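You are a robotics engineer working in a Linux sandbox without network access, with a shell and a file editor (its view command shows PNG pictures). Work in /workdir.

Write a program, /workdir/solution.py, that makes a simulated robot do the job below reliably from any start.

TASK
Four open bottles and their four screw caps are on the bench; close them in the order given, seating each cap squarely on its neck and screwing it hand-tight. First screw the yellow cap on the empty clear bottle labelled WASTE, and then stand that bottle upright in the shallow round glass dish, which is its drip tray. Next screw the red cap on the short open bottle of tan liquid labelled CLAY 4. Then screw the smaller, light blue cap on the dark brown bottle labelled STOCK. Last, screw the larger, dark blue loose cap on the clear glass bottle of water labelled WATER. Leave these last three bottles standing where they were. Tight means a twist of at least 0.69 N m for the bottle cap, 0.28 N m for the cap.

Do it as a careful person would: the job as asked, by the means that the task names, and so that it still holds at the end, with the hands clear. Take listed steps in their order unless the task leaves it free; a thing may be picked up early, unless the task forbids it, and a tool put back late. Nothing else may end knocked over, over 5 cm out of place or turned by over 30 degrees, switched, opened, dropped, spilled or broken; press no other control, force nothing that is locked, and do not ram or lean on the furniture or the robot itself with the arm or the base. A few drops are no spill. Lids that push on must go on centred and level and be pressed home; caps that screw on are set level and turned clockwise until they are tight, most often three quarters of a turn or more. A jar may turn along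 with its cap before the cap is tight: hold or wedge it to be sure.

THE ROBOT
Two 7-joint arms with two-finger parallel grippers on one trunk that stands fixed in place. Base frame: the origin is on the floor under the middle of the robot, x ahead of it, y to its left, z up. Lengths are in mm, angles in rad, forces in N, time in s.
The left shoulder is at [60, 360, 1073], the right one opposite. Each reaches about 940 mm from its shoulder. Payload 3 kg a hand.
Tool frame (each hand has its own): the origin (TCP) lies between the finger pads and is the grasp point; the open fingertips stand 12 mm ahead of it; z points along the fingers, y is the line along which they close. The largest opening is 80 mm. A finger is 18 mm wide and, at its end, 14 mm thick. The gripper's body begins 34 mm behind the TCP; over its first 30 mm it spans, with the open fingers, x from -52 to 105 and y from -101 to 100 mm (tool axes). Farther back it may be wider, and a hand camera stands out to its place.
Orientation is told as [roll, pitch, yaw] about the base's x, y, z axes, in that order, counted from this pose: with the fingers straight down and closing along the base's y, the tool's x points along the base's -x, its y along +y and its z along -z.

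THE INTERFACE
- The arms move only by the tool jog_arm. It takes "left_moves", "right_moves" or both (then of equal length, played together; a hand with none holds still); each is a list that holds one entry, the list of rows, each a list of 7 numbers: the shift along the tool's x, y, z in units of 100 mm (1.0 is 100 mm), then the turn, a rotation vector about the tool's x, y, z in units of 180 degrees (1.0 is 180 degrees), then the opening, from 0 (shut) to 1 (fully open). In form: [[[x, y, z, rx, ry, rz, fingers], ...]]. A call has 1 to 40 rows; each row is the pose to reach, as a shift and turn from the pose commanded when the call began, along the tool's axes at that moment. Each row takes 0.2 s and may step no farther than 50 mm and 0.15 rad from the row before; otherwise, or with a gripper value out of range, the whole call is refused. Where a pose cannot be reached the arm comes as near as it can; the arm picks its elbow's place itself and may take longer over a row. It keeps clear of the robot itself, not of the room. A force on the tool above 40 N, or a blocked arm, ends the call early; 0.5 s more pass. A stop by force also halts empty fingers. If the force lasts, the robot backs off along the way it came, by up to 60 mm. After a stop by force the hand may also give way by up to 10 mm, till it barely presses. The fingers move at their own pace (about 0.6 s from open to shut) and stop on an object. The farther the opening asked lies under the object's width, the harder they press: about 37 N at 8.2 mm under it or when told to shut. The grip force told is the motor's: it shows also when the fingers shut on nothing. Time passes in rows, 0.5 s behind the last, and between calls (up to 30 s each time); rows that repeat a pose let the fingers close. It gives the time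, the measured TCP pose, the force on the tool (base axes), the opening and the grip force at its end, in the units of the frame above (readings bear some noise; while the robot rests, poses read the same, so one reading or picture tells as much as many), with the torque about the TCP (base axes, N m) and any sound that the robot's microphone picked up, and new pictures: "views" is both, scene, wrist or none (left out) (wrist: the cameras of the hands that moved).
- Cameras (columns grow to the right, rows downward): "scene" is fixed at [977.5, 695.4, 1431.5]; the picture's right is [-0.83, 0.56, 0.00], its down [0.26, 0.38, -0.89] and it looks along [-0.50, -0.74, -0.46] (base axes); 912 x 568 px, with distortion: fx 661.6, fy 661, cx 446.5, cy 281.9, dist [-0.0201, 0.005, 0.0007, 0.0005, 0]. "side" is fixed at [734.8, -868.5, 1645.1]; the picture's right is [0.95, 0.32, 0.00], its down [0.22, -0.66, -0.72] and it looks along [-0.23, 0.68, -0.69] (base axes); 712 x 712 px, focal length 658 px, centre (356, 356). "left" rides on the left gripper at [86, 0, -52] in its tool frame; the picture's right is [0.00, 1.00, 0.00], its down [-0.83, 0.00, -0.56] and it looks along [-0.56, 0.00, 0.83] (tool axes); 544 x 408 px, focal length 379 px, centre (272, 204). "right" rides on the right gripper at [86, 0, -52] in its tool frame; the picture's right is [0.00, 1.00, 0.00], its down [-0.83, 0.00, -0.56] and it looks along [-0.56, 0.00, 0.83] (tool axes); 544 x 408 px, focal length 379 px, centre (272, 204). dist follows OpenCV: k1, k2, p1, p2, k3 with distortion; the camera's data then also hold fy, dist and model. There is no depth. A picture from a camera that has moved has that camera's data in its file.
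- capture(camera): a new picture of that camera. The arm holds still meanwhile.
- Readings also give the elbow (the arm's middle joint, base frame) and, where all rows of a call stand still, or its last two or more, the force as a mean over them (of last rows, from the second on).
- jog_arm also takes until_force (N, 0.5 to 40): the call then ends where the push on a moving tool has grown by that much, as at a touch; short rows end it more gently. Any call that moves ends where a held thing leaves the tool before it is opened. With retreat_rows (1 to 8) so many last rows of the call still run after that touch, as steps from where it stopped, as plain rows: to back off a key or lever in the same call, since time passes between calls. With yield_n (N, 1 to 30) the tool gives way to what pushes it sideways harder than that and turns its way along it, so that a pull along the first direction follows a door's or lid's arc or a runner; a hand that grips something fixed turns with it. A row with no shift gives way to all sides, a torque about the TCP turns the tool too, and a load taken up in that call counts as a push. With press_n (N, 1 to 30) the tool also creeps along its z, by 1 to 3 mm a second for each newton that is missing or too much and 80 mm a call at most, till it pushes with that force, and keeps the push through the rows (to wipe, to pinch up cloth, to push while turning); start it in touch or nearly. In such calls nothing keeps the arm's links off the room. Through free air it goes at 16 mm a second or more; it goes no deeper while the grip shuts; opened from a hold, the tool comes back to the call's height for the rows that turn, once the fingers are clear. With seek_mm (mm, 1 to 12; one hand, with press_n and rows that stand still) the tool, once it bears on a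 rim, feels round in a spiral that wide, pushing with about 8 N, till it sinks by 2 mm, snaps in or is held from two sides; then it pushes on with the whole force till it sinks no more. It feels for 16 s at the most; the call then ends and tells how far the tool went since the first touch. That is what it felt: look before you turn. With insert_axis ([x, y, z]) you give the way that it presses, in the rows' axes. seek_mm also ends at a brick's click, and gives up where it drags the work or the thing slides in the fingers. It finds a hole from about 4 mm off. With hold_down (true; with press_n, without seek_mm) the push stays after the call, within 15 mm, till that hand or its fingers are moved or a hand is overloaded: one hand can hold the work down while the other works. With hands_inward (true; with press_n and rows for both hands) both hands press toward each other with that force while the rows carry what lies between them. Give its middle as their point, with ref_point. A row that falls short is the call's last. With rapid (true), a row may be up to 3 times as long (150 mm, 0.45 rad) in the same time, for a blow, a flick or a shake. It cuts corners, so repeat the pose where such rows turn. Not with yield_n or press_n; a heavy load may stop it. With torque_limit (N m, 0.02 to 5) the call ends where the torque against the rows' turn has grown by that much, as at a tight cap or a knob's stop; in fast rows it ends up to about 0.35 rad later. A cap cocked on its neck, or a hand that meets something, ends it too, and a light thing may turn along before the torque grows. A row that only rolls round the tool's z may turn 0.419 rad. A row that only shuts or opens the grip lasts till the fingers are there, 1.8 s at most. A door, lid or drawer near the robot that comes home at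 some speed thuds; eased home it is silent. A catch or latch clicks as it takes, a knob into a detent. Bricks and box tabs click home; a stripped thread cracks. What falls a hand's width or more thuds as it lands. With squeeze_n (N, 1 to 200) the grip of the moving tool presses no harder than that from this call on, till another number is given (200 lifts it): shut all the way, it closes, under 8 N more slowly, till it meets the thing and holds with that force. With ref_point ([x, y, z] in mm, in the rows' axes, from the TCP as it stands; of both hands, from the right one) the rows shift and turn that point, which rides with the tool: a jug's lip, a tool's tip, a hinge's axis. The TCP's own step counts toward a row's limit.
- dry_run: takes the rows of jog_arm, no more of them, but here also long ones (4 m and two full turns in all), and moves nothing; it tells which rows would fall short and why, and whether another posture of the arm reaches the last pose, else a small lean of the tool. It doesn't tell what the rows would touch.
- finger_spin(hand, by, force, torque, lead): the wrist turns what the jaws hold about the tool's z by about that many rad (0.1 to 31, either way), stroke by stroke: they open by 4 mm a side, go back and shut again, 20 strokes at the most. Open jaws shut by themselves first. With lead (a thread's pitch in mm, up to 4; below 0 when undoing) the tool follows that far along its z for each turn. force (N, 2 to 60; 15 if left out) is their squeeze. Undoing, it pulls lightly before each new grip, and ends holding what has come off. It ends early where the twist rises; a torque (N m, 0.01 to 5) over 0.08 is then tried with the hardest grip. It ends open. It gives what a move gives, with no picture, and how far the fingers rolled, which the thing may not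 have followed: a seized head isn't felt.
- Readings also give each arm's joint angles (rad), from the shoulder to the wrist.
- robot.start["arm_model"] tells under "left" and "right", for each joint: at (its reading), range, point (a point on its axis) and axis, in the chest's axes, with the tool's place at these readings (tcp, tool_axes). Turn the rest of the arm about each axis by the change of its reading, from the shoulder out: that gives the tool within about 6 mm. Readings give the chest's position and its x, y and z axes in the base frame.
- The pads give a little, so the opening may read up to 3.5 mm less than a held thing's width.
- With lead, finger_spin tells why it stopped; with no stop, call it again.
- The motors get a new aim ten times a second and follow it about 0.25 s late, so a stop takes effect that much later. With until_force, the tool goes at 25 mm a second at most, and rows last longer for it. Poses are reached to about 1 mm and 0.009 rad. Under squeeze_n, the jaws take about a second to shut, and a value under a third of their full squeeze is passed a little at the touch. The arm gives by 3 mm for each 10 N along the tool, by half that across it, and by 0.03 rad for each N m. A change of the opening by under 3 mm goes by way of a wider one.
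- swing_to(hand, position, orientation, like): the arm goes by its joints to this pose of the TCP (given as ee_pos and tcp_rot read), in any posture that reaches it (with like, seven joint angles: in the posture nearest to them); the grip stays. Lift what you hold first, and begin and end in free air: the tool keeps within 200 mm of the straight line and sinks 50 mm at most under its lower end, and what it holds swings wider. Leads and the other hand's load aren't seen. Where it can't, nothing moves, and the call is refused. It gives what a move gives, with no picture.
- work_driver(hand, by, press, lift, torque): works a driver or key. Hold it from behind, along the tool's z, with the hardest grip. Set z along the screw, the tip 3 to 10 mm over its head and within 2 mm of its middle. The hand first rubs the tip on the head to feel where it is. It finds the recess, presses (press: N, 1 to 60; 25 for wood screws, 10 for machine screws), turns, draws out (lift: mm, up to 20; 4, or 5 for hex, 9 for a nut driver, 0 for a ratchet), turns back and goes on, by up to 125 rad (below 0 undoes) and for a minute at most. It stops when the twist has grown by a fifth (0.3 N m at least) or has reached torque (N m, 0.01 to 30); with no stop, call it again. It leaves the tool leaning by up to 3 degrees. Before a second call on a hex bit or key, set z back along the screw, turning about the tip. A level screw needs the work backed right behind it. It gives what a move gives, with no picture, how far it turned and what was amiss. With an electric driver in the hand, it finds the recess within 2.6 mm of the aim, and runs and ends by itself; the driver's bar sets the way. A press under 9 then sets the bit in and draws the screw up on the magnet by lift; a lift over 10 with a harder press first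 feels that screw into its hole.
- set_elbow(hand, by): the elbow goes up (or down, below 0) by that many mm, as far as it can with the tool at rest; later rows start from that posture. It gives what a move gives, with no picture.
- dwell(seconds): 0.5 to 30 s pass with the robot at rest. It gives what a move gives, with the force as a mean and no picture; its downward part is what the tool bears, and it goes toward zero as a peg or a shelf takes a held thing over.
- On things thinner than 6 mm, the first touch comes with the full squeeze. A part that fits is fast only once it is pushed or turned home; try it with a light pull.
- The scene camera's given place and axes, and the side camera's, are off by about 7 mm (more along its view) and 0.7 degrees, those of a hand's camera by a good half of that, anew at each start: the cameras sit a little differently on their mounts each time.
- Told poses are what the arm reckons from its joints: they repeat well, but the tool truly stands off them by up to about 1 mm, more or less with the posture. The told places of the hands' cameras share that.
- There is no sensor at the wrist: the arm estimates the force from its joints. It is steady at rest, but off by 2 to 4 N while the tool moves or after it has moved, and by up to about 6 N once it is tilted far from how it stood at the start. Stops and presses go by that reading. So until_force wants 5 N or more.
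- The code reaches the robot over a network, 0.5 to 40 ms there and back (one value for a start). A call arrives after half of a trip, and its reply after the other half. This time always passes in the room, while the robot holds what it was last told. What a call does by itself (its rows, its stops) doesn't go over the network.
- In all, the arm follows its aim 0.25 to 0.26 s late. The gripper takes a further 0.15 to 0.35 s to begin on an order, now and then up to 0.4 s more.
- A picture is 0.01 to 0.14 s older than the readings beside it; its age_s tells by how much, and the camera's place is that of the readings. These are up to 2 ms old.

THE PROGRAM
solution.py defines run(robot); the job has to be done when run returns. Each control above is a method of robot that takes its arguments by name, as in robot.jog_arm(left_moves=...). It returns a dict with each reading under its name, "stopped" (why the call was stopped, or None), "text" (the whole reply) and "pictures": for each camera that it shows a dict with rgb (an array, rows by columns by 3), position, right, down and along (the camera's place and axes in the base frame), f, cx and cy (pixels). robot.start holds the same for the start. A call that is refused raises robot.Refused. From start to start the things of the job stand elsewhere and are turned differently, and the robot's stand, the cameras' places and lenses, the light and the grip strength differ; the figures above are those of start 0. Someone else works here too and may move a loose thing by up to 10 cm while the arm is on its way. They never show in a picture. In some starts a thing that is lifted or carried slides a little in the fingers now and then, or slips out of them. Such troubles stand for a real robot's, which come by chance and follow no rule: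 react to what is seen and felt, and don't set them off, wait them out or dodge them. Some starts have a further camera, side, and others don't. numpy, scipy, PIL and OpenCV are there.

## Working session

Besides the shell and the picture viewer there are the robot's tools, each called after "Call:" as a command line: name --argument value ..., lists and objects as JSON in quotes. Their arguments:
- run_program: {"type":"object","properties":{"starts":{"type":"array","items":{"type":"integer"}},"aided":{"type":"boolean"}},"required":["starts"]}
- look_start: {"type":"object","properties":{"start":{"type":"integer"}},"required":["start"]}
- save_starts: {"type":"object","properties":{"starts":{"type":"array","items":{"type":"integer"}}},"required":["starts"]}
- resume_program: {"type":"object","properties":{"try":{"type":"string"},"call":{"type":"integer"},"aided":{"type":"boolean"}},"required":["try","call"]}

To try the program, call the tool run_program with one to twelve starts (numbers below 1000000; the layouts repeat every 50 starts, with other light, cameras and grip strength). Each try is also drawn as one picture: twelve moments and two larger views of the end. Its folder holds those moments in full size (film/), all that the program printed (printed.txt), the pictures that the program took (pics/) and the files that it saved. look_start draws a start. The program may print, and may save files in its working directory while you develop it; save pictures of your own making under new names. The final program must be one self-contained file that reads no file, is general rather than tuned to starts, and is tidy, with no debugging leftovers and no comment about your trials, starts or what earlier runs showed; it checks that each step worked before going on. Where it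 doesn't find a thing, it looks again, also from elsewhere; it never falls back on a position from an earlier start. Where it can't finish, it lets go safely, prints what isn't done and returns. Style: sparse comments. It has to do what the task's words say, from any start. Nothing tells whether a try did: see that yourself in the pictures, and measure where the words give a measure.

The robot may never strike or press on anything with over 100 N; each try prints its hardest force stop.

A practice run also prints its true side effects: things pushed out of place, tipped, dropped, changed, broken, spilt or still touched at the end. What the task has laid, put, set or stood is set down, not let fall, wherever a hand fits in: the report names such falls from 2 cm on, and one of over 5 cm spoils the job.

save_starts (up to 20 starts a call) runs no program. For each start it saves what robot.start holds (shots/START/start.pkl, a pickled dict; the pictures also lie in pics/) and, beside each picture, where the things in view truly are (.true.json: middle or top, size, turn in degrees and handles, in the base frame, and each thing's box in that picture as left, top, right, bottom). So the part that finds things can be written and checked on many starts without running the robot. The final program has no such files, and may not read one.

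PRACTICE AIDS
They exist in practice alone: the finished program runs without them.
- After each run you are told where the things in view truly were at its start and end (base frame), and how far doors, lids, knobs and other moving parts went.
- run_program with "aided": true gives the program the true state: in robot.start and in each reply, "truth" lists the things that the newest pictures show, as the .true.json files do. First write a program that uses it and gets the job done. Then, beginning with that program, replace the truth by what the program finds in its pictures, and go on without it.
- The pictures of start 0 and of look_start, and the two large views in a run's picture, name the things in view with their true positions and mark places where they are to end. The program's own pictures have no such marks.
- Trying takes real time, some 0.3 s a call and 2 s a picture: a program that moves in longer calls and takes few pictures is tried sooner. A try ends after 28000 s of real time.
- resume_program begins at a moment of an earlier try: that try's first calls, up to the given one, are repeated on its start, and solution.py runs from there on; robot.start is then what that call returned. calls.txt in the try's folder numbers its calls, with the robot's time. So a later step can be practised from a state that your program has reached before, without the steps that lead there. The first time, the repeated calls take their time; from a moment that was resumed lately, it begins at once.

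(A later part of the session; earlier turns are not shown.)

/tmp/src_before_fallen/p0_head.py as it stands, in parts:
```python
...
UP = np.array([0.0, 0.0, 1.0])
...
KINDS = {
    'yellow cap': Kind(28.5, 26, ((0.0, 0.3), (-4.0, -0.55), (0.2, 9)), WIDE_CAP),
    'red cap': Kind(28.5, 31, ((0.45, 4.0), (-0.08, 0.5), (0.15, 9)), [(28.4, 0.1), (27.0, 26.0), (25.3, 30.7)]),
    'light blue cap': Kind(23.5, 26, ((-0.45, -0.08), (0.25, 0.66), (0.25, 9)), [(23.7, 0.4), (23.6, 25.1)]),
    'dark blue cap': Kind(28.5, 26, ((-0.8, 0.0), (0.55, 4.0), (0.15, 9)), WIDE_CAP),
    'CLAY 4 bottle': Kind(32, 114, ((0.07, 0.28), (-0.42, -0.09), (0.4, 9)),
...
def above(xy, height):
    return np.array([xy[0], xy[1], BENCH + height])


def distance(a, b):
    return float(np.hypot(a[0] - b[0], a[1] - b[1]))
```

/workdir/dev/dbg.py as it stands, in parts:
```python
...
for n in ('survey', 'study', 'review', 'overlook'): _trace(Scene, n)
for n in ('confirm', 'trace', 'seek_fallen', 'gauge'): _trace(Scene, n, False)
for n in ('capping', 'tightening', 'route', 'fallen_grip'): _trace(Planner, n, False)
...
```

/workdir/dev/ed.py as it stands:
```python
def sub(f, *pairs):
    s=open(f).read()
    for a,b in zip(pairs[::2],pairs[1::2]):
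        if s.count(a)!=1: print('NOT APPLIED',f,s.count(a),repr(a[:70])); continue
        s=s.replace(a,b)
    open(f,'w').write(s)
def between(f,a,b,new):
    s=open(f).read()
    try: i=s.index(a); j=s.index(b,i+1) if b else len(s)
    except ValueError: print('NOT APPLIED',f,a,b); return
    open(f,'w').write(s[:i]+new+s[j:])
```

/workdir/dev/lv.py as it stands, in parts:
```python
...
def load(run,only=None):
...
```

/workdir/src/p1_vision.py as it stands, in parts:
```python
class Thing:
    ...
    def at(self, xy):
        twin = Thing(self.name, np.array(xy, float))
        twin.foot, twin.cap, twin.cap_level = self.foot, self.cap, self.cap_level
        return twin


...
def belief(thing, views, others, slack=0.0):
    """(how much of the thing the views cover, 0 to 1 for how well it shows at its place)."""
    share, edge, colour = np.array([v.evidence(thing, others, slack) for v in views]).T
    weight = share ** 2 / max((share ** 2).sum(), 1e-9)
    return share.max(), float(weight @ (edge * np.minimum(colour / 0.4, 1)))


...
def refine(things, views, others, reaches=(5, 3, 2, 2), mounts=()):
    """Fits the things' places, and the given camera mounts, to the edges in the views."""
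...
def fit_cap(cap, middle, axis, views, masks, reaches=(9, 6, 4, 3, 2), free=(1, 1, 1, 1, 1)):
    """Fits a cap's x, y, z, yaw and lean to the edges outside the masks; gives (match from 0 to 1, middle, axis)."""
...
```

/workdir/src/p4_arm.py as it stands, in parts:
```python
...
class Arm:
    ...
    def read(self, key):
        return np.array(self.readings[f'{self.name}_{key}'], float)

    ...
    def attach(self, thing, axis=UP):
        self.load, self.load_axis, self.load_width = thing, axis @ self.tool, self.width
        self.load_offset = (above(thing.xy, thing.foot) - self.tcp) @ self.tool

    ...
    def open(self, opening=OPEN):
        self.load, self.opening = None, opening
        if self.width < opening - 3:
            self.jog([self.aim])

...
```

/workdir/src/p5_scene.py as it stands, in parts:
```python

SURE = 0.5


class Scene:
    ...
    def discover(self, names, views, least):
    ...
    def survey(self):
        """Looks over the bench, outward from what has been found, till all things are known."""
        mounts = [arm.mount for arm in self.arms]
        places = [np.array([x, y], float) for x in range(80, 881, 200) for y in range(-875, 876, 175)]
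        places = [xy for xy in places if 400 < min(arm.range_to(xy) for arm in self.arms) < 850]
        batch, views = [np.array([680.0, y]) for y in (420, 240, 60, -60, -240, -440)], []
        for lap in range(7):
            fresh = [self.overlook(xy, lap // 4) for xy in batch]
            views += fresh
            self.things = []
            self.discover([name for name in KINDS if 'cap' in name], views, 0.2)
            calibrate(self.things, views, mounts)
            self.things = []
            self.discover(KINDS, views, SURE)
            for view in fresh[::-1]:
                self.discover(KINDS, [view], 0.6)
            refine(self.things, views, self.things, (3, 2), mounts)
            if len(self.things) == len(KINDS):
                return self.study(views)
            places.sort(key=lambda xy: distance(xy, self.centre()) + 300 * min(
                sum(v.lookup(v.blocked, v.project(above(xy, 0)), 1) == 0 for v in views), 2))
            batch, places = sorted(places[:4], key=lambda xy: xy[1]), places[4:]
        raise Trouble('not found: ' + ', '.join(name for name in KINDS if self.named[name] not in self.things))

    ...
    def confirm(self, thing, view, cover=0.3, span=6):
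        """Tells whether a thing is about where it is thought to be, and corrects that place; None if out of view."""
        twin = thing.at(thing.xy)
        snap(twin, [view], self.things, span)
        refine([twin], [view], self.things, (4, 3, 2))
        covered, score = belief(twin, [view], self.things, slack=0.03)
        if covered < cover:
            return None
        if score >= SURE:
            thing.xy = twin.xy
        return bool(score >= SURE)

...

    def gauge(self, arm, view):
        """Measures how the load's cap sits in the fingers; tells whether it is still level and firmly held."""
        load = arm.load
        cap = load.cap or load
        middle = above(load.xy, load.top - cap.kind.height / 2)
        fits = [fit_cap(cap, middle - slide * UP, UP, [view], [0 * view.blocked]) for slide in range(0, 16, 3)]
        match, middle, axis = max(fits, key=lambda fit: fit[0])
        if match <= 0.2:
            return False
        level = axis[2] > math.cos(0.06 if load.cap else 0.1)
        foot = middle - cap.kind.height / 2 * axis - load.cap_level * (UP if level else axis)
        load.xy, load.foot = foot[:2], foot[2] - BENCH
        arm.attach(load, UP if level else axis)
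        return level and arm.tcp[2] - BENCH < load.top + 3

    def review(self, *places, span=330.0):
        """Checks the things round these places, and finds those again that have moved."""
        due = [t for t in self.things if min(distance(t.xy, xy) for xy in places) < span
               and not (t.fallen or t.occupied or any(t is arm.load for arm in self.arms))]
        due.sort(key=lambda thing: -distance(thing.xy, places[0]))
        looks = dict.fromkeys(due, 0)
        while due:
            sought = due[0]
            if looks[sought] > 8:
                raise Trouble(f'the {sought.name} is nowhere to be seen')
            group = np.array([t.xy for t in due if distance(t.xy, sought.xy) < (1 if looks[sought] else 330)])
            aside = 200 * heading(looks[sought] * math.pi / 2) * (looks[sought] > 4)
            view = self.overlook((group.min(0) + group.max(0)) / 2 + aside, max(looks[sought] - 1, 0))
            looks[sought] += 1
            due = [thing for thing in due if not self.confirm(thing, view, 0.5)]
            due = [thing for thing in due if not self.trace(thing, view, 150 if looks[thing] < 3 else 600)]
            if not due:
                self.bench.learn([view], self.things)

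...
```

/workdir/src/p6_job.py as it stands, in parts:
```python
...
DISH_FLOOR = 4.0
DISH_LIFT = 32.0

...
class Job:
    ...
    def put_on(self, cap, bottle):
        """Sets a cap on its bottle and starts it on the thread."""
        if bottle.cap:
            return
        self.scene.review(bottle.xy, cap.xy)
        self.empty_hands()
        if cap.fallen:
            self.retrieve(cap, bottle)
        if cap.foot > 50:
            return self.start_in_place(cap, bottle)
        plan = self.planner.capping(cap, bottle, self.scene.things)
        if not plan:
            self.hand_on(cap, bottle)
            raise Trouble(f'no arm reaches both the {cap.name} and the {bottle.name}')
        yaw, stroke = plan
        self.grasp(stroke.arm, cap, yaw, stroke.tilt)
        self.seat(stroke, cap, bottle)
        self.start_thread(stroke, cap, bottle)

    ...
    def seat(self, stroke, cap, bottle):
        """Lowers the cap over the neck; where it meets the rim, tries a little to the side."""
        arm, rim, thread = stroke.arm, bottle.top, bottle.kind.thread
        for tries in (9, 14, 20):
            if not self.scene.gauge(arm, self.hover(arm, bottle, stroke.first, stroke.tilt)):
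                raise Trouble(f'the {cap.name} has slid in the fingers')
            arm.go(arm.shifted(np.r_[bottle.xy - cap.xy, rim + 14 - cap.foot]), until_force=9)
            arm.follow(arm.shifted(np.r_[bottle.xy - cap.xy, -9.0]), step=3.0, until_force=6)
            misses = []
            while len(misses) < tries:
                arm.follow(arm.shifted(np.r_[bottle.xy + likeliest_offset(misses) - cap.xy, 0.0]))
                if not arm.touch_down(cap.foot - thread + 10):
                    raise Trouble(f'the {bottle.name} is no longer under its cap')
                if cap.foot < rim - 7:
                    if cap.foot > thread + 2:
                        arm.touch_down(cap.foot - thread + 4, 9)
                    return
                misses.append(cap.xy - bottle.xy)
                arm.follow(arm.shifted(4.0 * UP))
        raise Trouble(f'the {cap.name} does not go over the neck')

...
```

```bash
cd /workdir && cat > dev/gb.py <<'EOF'
exec(open('dev/lv.py').read().split("if __name__")[0])
ims=[]
for r in sorted(glob.glob('runs/01[014]_*')):
    D=pickle.load(open(r+'/views.pkl','rb'));ns=[d['n'] for d in D['views'] if d['load'] and 'bottle' in d['load']]
    if not ns: continue
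    V,_=load(r[5:],ns)
    for v in V.values():
        b=v.T[v.d['load']];cap=b.cap;mid=above(b.xy,b.top-cap.kind.height/2)
        m,p,ax=max([fit_cap(cap,mid-s*UP,UP,[v],[0*v.blocked]) for s in range(0,16,3)],key=lambda f:f[0])
        m2,p2,_=max([fit_cap(cap,mid-s*UP,UP,[v],[0*v.blocked],free=(1,1,1,0,0)) for s in range(0,16,3)],key=lambda f:f[0])
        T=[t for t in v.d['truth'] if 'bottle' in t['name'] and 'cap' not in t['name'] and distance(t['centre'],b.xy)<30]
        al=list(v.T.values())
        tw=b.at(p2[:2]); tw.foot+=p2[2]-mid[2]
        print(r[5:],v.d['n'],b.name[:5],'%.2f'%m,p-mid,ax[:2]*127,'| %.2f'%m2,p2-mid,np.array(belief(tw,[v],al,.03)),T and (np.array(T[0]['centre'])-above(b.xy,b.foot+b.kind.height/2),T[0]['tilt']),'tilt %.0f'%math.degrees(math.asin(v.d['tool'][2,0])))
EOF
OMP_NUM_THREADS=1 python3 dev/gb.py | sed 's/array//; s/  */ /g'; OMP_NUM_THREADS=1 python3 dev/lv.py 1 014_start9:152
```

```text
010_start0 152 WASTE 0.46 [ 0.33 -0.3 1.9 ] [-0.96 -0.46] | 0.44 [ 0.4 -0.29 1.73] [0.54 0.79] (([-0.26, -0.04, 0.2 ]), 1) tilt 0
010_start11 115 WASTE 0.47 [1.05 0.4 0.31] [-0.2 1.09] | 0.53 [1.18 0.55 0.13] [0.56 0.81] (([ 1.12, -0.54, 0. ]), 0) tilt 0
010_start12 122 WASTE 0.45 [ 0.65 0.33 -1.34] [3. 0.39] | 0.45 [-0.09 0.55 -0.03] [0.56 0.85] (([-0.34, 0.21, -0.2 ]), 0) tilt 0
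010_start13 134 WASTE 0.45 [-0.48 -0.68 0.09] [-1.04 -3.12] | 0.35 [-0.39 -0.84 -0.18] [0.57 0.76] (([-0.78, -0.75, 0.2 ]), 0) tilt -0
010_start2 120 WASTE 0.48 [-0.22 -0.06 0.06] [ 0.22 -1.06] | 0.50 [-0.41 -0.19 0.31] [0.58 0.85] (([-0. , 0.36, -0.2 ]), 0) tilt -0
010_start8 119 WASTE 0.39 [ 0.33 -0.49 0.16] [-1.58 -1.97] | 0.32 [ 0.23 -0.55 0.24] [0.55 0.84] (([-0.47, 1.23, 0.5 ]), 0) tilt 0
011_start10 132 WASTE 0.45 [-1.55 0.56 2.39] [-3.34 1.09] | 0.47 [-0.25 0.01 0.43] [0.57 0.84] (([ 0.15, 0.03, -0.2 ]), 0) tilt 0
011_start14 136 WASTE 0.46 [ 1.11 0.33 -0.22] [2.17 0.32] | 0.40 [ 1.21 0.32 -0.17] [0.58 0.66] (([ 0.23, 0.39, -0.31]), 1) tilt 0
011_start15 128 WASTE 0.65 [ 0.15 -0.12 1.01] [-1.18 0.1 ] | 0.64 [ 0.36 -0.22 0.65] [0.58 0.74] (([-0.46, -0.04, -0.3 ]), 0) tilt -10
011_start16 123 WASTE 0.64 [-0.3 -0.26 1.6 ] [-3.37 0.19] | 0.64 [ 0.53 -0.51 0.5 ] [0.58 0.69] (([-0.12, 0.29, -0.2 ]), 0) tilt -10
011_start17 148 WASTE 0.59 [-0.15 0.22 0.35] [0.26 0.86] | 0.55 [-0.15 0.34 0.41] [0.56 0.72] (([-0.01, 0.82, -0.1 ]), 1) tilt -0
011_start18 114 WASTE 0.39 [-0.45 -0.02 1.18] [-5.05 -1.85] | 0.34 [-0.12 0.06 0.24] [0.48 0.76] (([ 0.2 , 0.77, -0.3 ]), 0) tilt -28
011_start18 132 WASTE 0.49 [-0.94 -0.31 0.74] [-3.06 -1.22] | 0.34 [-0.63 -0.24 0.14] [0.47 0.74] (([-1.16, -0.02, 0. ]), 0) tilt -28
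011_start18 151 WASTE 0.46 [-0.56 -0.01 1.47] [-6.06 -1.46] | 0.35 [-0.25 0.01 0.42] [0.48 0.76] (([-0.23, -0.04, 0.5 ]), 0) tilt -28
011_start18 170 WASTE 0.48 [-1.89 -0.72 2.26] [-6.24 -3.6 ] | 0.31 [-1.35 -0.44 0.93] [0.47 0.66] (([ 0.51, -0.63, -0. ]), 0) tilt -28
011_start18 187 WASTE 0.43 [-0.86 -0.43 1.19] [-5.18 -2.4 ] | 0.31 [-0.31 -0.19 0.11] [0.46 0.74] (([-0.55, -0.26, 0.1 ]), 0) tilt -28
011_start18 205 WASTE 0.38 [-0.77 0.1 1.31] [-6.96 -0.64] | 0.34 [-1.01 -0.01 0.3 ] [0.47 0.62] (([-0.29, 0.21, -0.1 ]), 1) tilt -28
011_start19 146 WASTE 0.50 [ 0.38 -0.48 0.43] [ 0.6 -1.54] | 0.49 [ 0.23 -0.67 0.69] [0.56 0.84] (([ 0.56, 0.29, -0. ]), 0) tilt -0
011_start20 119 WASTE 0.53 [ 0.67 0.67 -0.05] [0.68 1.45] | 0.59 [0.46 0.94 0.22] [0.56 0.81] (([-0.52, 0.22, 0. ]), 0) tilt 0
011_start21 119 WASTE 0.58 [-0.11 0.09 0.08] [ 0.68 -0.38] | 0.59 [-0.32 0.08 0.41] [0.57 0.84] (([-0.31, -0.53, 0.4 ]), 0) tilt -0
011_start22 125 WASTE 0.52 [0.82 0.47 0.43] [0.23 2.47] | 0.41 [0.51 0.86 0.66] [0.56 0.74] (([ 0.14, -0.02, 0.5 ]), 0) tilt 0
011_start23 121 WASTE 0.48 [0.27 0.27 0.21] [0.83 0.71] | 0.48 [0.41 0.34 0.18] [0.55 0.68] (([-0.14, 0.09, -0.3 ]), 0) tilt 0
011_start6 143 WASTE 0.60 [ 0.8 0.31 -0.01] [1.48 0.09] | 0.51 [0.74 0.35 0.33] [0.56 0.82] (([0.57, 1.1 , 0.2 ]), 0) tilt 0
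014_start1 118 WASTE 0.51 [-0.54 0.58 0.85] [-0.66 1.74] | 0.42 [-0.3 0.68 0.41] [0.57 0.8 ] (([ 0.94, -0.16, -0.3 ]), 0) tilt -0
014_start1 163 CLAY 0.61 [-0.54 -0.11 0.44] [-0.43 0.02] | 0.61 [-0.47 -0.13 0.28] [0.57 0.89] (([-1.22, -1.6 , -0.3 ]), 0) tilt -0
014_start1 217 CLAY 0.45 [0.46 0.55 0.45] [1.69 0.51] | 0.49 [0.15 1. 1.15] [0.57 0.82] (([-1. , 0.04, 0.2 ]), 0) tilt 0
014_start14 74 WASTE 0.47 [-0.4 1.25 1.89] [-2.83 4.51] | 0.58 [0.71 1.3 0.45] [0.59 0.77] (([ 0.31, 0.31, -0. ]), 0) tilt -10
014_start14 144 WASTE 0.43 [ 1.02 -0.27 0.33] [ 0.56 -0.86] | 0.38 [ 0.9 -0.31 0.6 ] [0.55 0.82] (([0.51, 0.17, 0.3 ]), 0) tilt 0
014_start14 177 CLAY 0.61 [-0.03 1.01 0.98] [0.44 1.28] | 0.53 [-0.04 1.17 1.05] [0.57 0.74] (([ 0.15, -0.25, 1. ]), 1) tilt 0
014_start14 236 CLAY 0.58 [0.14 0.8 0.71] [-0.04 0.39] | 0.57 [0.21 0.82 0.62] [0.57 0.82] (([-0.05, -0.48, 0.4 ]), 0) tilt 0
014_start14 359 WATER 0.67 [0.01 0.05 0.37] [0.3 0.22] | 0.64 [0.03 0.06 0.4 ] [0.68 0.79] (([-0.67, 0.74, 0.1 ]), 0) tilt 0
014_start14 418 WATER 0.58 [ 0.08 -0.16 0.18] [0.3 0.6] | 0.54 [ 0.08 -0.1 0.23] [0.65 0.73] (([ 0.35, -0.32, -0. ]), 0) tilt -0
014_start16 135 WASTE 0.52 [-0.09 -0.98 0.82] [-0.35 -1.59] | 0.40 [-0.27 -1.07 0.88] [0.59 0.73] (([-1.11, -0.32, 0.1 ]), 0) tilt -10
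014_start16 177 CLAY 0.65 [ 0.12 -0.19 0.04] [ 2.22 -0.89] | 0.61 [-0.47 -0.34 0.8 ] [0.59 0.77] (([-0.09, 0.26, 0.5 ]), 0) tilt -10
014_start16 242 CLAY 0.65 [ 0.24 -0.24 0.25] [ 0.07 -0.14] | 0.65 [ 0.22 -0.22 0.29] [0.6 0.82] (([ 1.01, -0.36, 0.2 ]), 0) tilt -10
014_start16 288 STOCK 0.48 [-0.01 0.87 0.72] [-4.87 2.5 ] | 0.42 [0.06 0.86 0.21] [0.58 0.88] (([ 1.71, 0.12, -0.1 ]), 0) tilt -10
014_start16 366 STOCK 0.41 [-0.38 -0.5 0.03] [-4.67 2.21] | 0.47 [-0.38 -0.46 0.71] [0.57 0.67] (([ 1.54, -1.03, -0.3 ]), 0) tilt -10
014_start18 116 WASTE 0.40 [0.28 0.34 0.78] [-5.22 0.15] | 0.35 [-0.24 0.28 0.19] [0.48 0.8 ] (([0.42, 0.91, 0.4 ]), 0) tilt -28
014_start18 152 CLAY 0.68 [-0.42 -0.23 0.84] [-0.25 -0.02] | 0.69 [-0.36 -0.26 0.73] [0.57 0.92] (([-0.56, -0.32, -0.3 ]), 0) tilt -0
014_start18 209 CLAY 0.63 [ 0.23 -0.41 0.81] [ 0.5 -0.46] | 0.60 [ 0.04 -0.4 1.11] [0.57 0.86] (([ 0.04, -0.22, -0. ]), 0) tilt -0
014_start18 258 STOCK 0.45 [-2.48 -0.15 1.48] [ 0.71 -1.1 ] | 0.42 [-2.49 -0.17 1.71] [0.57 0.44] (([-0.83, 0.2 , -0. ]), 0) tilt -10
014_start18 343 STOCK 0.32 [ 0.51 -0.06 0.14] [ 5.89 -2.85] | 0.36 [ 0.26 -0. 1.62] [0.58 0.7 ] (([0.88, 0.71, 0.18]), 0) tilt -10
014_start24 125 WASTE 0.57 [ 1.13 -0.28 -0.33] [1.42 0.24] | 0.46 [ 1.12 -0.2 -0.06] [0.57 0.69] (([ 0.01, -0.41, -0.3 ]), 0) tilt 0
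014_start24 342 WATER 0.50 [0.43 0.92 0.7 ] [-0.77 2.35] | 0.42 [0.68 1.18 0.24] [0.68 0.71] (([-0.66, -0.09, 0.3 ]), 0) tilt 0
014_start24 397 WATER 0.62 [ 0.18 0.67 -0.03] [0.2 1.52] | 0.54 [0.13 0.78 0.08] [0.66 0.7 ] (([-1.09, -0.89, 0.3 ]), 0) tilt 0
014_start27 69 WASTE 0.62 [ 0.52 -0.31 0.03] [ 0.47 -0.42] | 0.58 [ 0.53 -0.32 0.11] [0.58 0.76] (([ 0.34, -0.17, -0.21]), 0) tilt 0
014_start27 134 WASTE 0.46 [ 0.04 -0.53 0.16] [-0.13 -0.89] | 0.47 [-0.08 -0.61 0.32] [0.56 0.8 ] (([-0.69, 0.2 , -0.7 ]), 0) tilt -0
014_start27 309 WATER 0.65 [ 0.73 -0.83 1.23] [ 0.4 -0.67] | 0.65 [ 0.84 -0.88 1.17] [0.67 0.74] (([-1.15, 0.1 , 0.5 ]), 0) tilt 0
014_start27 388 WATER 0.64 [ 0.73 -0.97 0.68] [-0.13 -0.11] | 0.65 [ 0.76 -0.97 0.62] [0.67 0.82] (([-0.39, -0.26, 0.1 ]), 0) tilt -0
014_start3 123 WASTE 0.53 [-0.01 1.01 0.44] [-1.37 2.4 ] | 0.56 [ 0.56 1.18 -0.23] [0.59 0.75] (([ 0.5 , 0.25, -0.11]), 0) tilt -10
014_start3 158 CLAY 0.66 [-0.19 -0.19 0.13] [ 0.69 -0.46] | 0.60 [-0.27 -0.16 0.39] [0.57 0.89] (([-0.4 , -0.49, 0.3 ]), 0) tilt 0
014_start3 214 CLAY 0.62 [ 0.3 -0.02 0.46] [0.95 0.79] | 0.53 [0.41 0.12 0.54] [0.56 0.73] (([ 0.48, -0.63, 0.2 ]), 1) tilt 0
014_start4 113 WASTE 0.61 [-0.09 0.85 0.31] [-1.36 1.57] | 0.51 [ 0.13 1.09 -0.07] [0.6 0.71] (([0.38, 0.58, 0.6 ]), 0) tilt -10
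014_start4 147 CLAY 0.54 [-0.34 -0.13 0.93] [ 0.38 -0.43] | 0.52 [-0.45 -0.09 1.15] [0.57 0.86] (([-0.17, 0.08, 0.3 ]), 0) tilt 0
014_start4 204 CLAY 0.56 [-0.14 0.08 0.8 ] [ 0.69 -0.19] | 0.54 [-0.25 0.15 1.04] [0.56 0.88] (([-0.38, 0.44, 0.5 ]), 0) tilt 0
014_start5 117 WASTE 0.62 [-0.63 1.07 1.74] [-3.63 2.09] | 0.53 [0.32 0.88 0.43] [0.59 0.69] (([0.22, 0.11, 0.4 ]), 0) tilt -10
014_start5 152 CLAY 0.63 [-0.37 -0.42 0.69] [ 0.25 -0.68] | 0.62 [-0.56 -0.42 0.94] [0.57 0.87] (([-0.57, -0.2 , 0.1 ]), 0) tilt 0
014_start5 206 CLAY 0.61 [-0.04 -0.11 0.96] [-0.1 0.01] | 0.61 [ 0.08 -0.12 0.83] [0.57 0.88] (([-0.17, 0.45, 0.1 ]), 0) tilt 0
014_start5 324 WATER 0.69 [0.59 0.32 0.37] [ 0.26 -0.17] | 0.69 [0.51 0.29 0.49] [0.68 0.74] (([ 0.99, -0.78, -0.1 ]), 0) tilt 0
014_start5 383 WATER 0.74 [ 0.56 0.64 -0.25] [ 0.9 -0.01] | 0.68 [0.42 0.63 0.06] [0.68 0.76] (([ 0.11, -0.8 , 0.4 ]), 0) tilt 0
014_start7 127 WASTE 0.36 [-0.54 1.03 1.54] [-2.57 4.78] | 0.21 [-0.15 1.16 0.49] [0.56 0.82] (([-0.19, 0.61, 0.3 ]), 0) tilt -0
014_start7 228 STOCK 0.29 [-0.06 -0.7 0.02] [ 1.24 -4.69] | 0.32 [-0.28 -0.46 0.49] [0.55 0.94] (([ 0.87, -0.32, -0.3 ]), 0) tilt 0
014_start7 288 STOCK 0.38 [ -1.59 0.69 -16.44] [ 2.69 -5.91] | 0.41 [ -1.5 0.71 -16.87] [0.78 0.66] (([ -0.59, 2.38, -17.1 ]), 1) tilt -0
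014_start9 152 WASTE 0.25 [ 0.19 -0.4 1.74] [-9.54 8.53] | 0.13 [-0.11 0.04 -3.35] [0.61 0.32] (([ 0.87, 0.51, -0.01]), 0) tilt 0
014_start9 181 WASTE 0.35 [ 0.56 -0.81 0.12] [-0.59 -3.17] | 0.33 [ 0.03 -0.8 0.84] [0.55 0.79] (([-0.65, 0.52, 0. ]), 0) tilt 0
014_start9 356 WATER 0.64 [ 0.46 -0.79 0.59] [ 1.66 -1.28] | 0.58 [ 0.13 -0.93 1.2 ] [0.67 0.65] (([-0.63, 1.37, 0.6 ]), 0) tilt 0
014_start9 411 WATER 0.68 [-0.07 -0.72 -0.11] [ 1.46 -0.08] | 0.65 [-0.37 -0.75 0.46] [0.67 0.78] (([-0.54, 0.9 , -0.2 ]), 0) tilt 0
```

View /workdir/v/m.png

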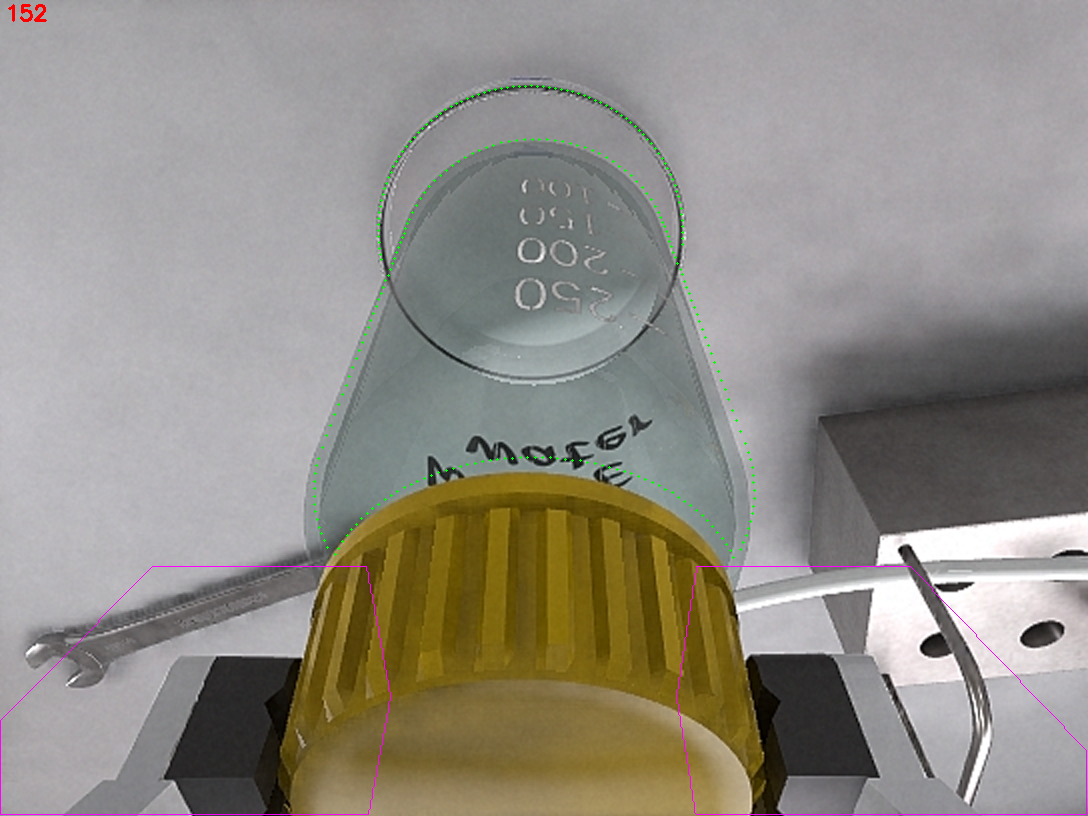

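```bash
cd /workdir && cat > dev/gb2.py <<'EOF'
exec(open('dev/lv.py').read().split("if __name__")[0])
E=[]
for r in sorted(glob.glob('runs/01[014]_*')):
    D=pickle.load(open(r+'/views.pkl','rb'));ns=[d['n'] for d in D['views'] if d['load'] and 'bottle' in d['load']]
    if not ns: continue
    V,_=load(r[5:],ns)
    for v in V.values():
        b=v.T[v.d['load']];al=list(v.T.values())
        T=[t for t in v.d['truth'] if 'bottle' in t['name'] and 'cap' not in t['name'] and distance(t['centre'],b.xy)<30][0]
        res=[];t0=time.time()
        for s in range(-10,21,2):
            tw=b.at(b.xy);tw.foot-=s
            refine([tw],[v],al,(6,4,3,2))
            res.append((belief(tw,[v],al,.03)[1],s,tw))
        sc,s,tw=max(res,key=lambda x:x[0])
        e=np.array(T['centre'])-above(tw.xy,tw.foot+b.kind.height/2);E.append(np.r_[e,sc])
        if abs(e).max()>2.4 or sc<0.7 or s>3: print(r[5:],v.d['n'],b.name[:5],s,e,np.array([x[0] for x in res]),time.time()-t0)
E=np.array(E);print(E.mean(0),E.std(0),abs(E).max(0),E.min(0))
EOF
OMP_NUM_THREADS=1 python3 dev/gb2.py | sed 's/array//; s/  */ /g'
```

```text
011_start15 128 WASTE -4 [-1.17 0.34 -4.3 ] [0.43 0.5 0.6 0.76 0.75 0.62 0.51 0.47 0.4 0.33 0.33 0.26 0.26 0.25 0.26 0.29] 0.2831599712371826
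011_start16 123 WASTE -4 [-0.71 0.82 -4.2 ] [0.47 0.57 0.56 0.76 0.76 0.53 0.53 0.5 0.43 0.36 0.3 0.31 0.29 0.3 0.32 0.31] 0.2734959125518799
011_start17 148 WASTE -4 [ 0.09 0.87 -4.1 ] [0.54 0.51 0.66 0.81 0.62 0.81 0.61 0.45 0.41 0.35 0.32 0.28 0.29 0.3 0.31 0.29] 0.2737433910369873
011_start18 114 WASTE -4 [ 0.38 0.53 -4.3 ] [0.5 0.51 0.59 0.76 0.54 0.73 0.47 0.43 0.43 0.36 0.36 0.34 0.33 0.33 0.33 0.35] 0.2741053104400635
011_start18 132 WASTE -4 [-0.3 0.21 -4. ] [0.48 0.49 0.56 0.78 0.45 0.73 0.48 0.37 0.4 0.34 0.36 0.31 0.3 0.31 0.31 0.31] 0.2746009826660156
011_start18 151 WASTE -4 [-0.52 -0.27 -3.5 ] [0.47 0.46 0.55 0.69 0.49 0.69 0.45 0.4 0.41 0.37 0.34 0.31 0.34 0.31 0.3 0.33] 0.2693440914154053
011_start18 170 WASTE 0 [-0.33 -1.17 -0. ] [0.48 0.49 0.59 0.69 0.52 0.7 0.44 0.43 0.38 0.39 0.36 0.34 0.35 0.33 0.34 0.35] 0.2657785415649414
011_start18 187 WASTE -4 [ 0.04 -0.18 -3.9 ] [0.49 0.49 0.57 0.79 0.5 0.77 0.47 0.4 0.44 0.37 0.36 0.35 0.34 0.33 0.34 0.34] 0.26644444465637207
011_start18 205 WASTE 0 [-0.18 0.18 -0.1 ] [0.41 0.42 0.49 0.66 0.44 0.66 0.39 0.38 0.38 0.31 0.3 0.29 0.32 0.28 0.28 0.31] 0.26947760581970215
014_start14 74 WASTE -4 [-0.31 -0.49 -4. ] [0.39 0.47 0.65 0.82 0.56 0.74 0.52 0.51 0.49 0.46 0.36 0.31 0.3 0.26 0.33 0.32] 0.2896554470062256
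014_start18 116 WASTE -4 [ 0.58 0.43 -3.6 ] [0.53 0.55 0.65 0.85 0.56 0.81 0.5 0.48 0.41 0.39 0.44 0.43 0.41 0.37 0.34 0.31] 0.26880502700805664
014_start5 117 WASTE -4 [-0.09 -0.35 -3.6 ] [0.49 0.54 0.66 0.74 0.64 0.71 0.58 0.51 0.44 0.36 0.33 0.3 0.3 0.31 0.31 0.26] 0.25278353691101074
014_start7 288 STOCK 16 [ 0.9 0.95 -1.1 ] [0.38 0.47 0.37 0.29 0.37 0.34 0.36 0.4 0.41 0.36 0.32 0.33 0.37 0.7 0.68 0.6 ] 0.28627490997314453
[ 0.25 -0. -1.49 0.83] [0.7 0.73 1.35 0.05] [1.82 1.7 4.3 0.93] [-1.17 -1.47 -4.3 0.66]
```

```bash
cd /workdir && python3 - <<'EOF'
exec(open('dev/ed.py').read())
sub('src/p5_scene.py',
'def gauge(self, arm, view):','def gauge_cap(self, arm, view):',
'''    def review(self''','''    def gauge_bottle(self, arm, view):
        """Measures how a bottle hangs in the fingers: by its outline if it is upright, else by its cap."""
        bottle, scores = arm.load, {}
        for slide in range(0, 23, 2):
            twin = bottle.at(bottle.xy)
            twin.foot -= slide
            refine([twin], [view], self.things, (6, 4, 3, 2))
            scores[twin] = belief(twin, [view], self.things, TINT_SLACK)[1]
        best = max(scores, key=scores.get)
        if scores[best] > 0.58:
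            bottle.xy, bottle.foot = best.xy, best.foot
            arm.attach(bottle)
        elif bottle.cap:
            self.gauge_cap(arm, view)

    def review(self''',
'self.things, slack=0.03)','self.things, TINT_SLACK)',
'SURE = 0.5\n','SURE = 0.5\nTINT_SLACK = 0.03\n',
'self.discover(KINDS, views, SURE)','self.discover(KINDS, views, 0.45)')
sub('src/p6_job.py',
'self.scene.gauge(arm, self.hover','self.scene.gauge_cap(arm, self.hover',
'''        if bottle.cap:
            self.scene.gauge(arm, view)
''','''        self.scene.gauge_bottle(arm, view)
''',
'DISH_LIFT = 32.0','DISH_LIFT = 37.0')
sub('dev/dbg.py',"'gauge')","'gauge_cap')")
EOF
./build.sh dbg
```

```text
1891 solution.py
```

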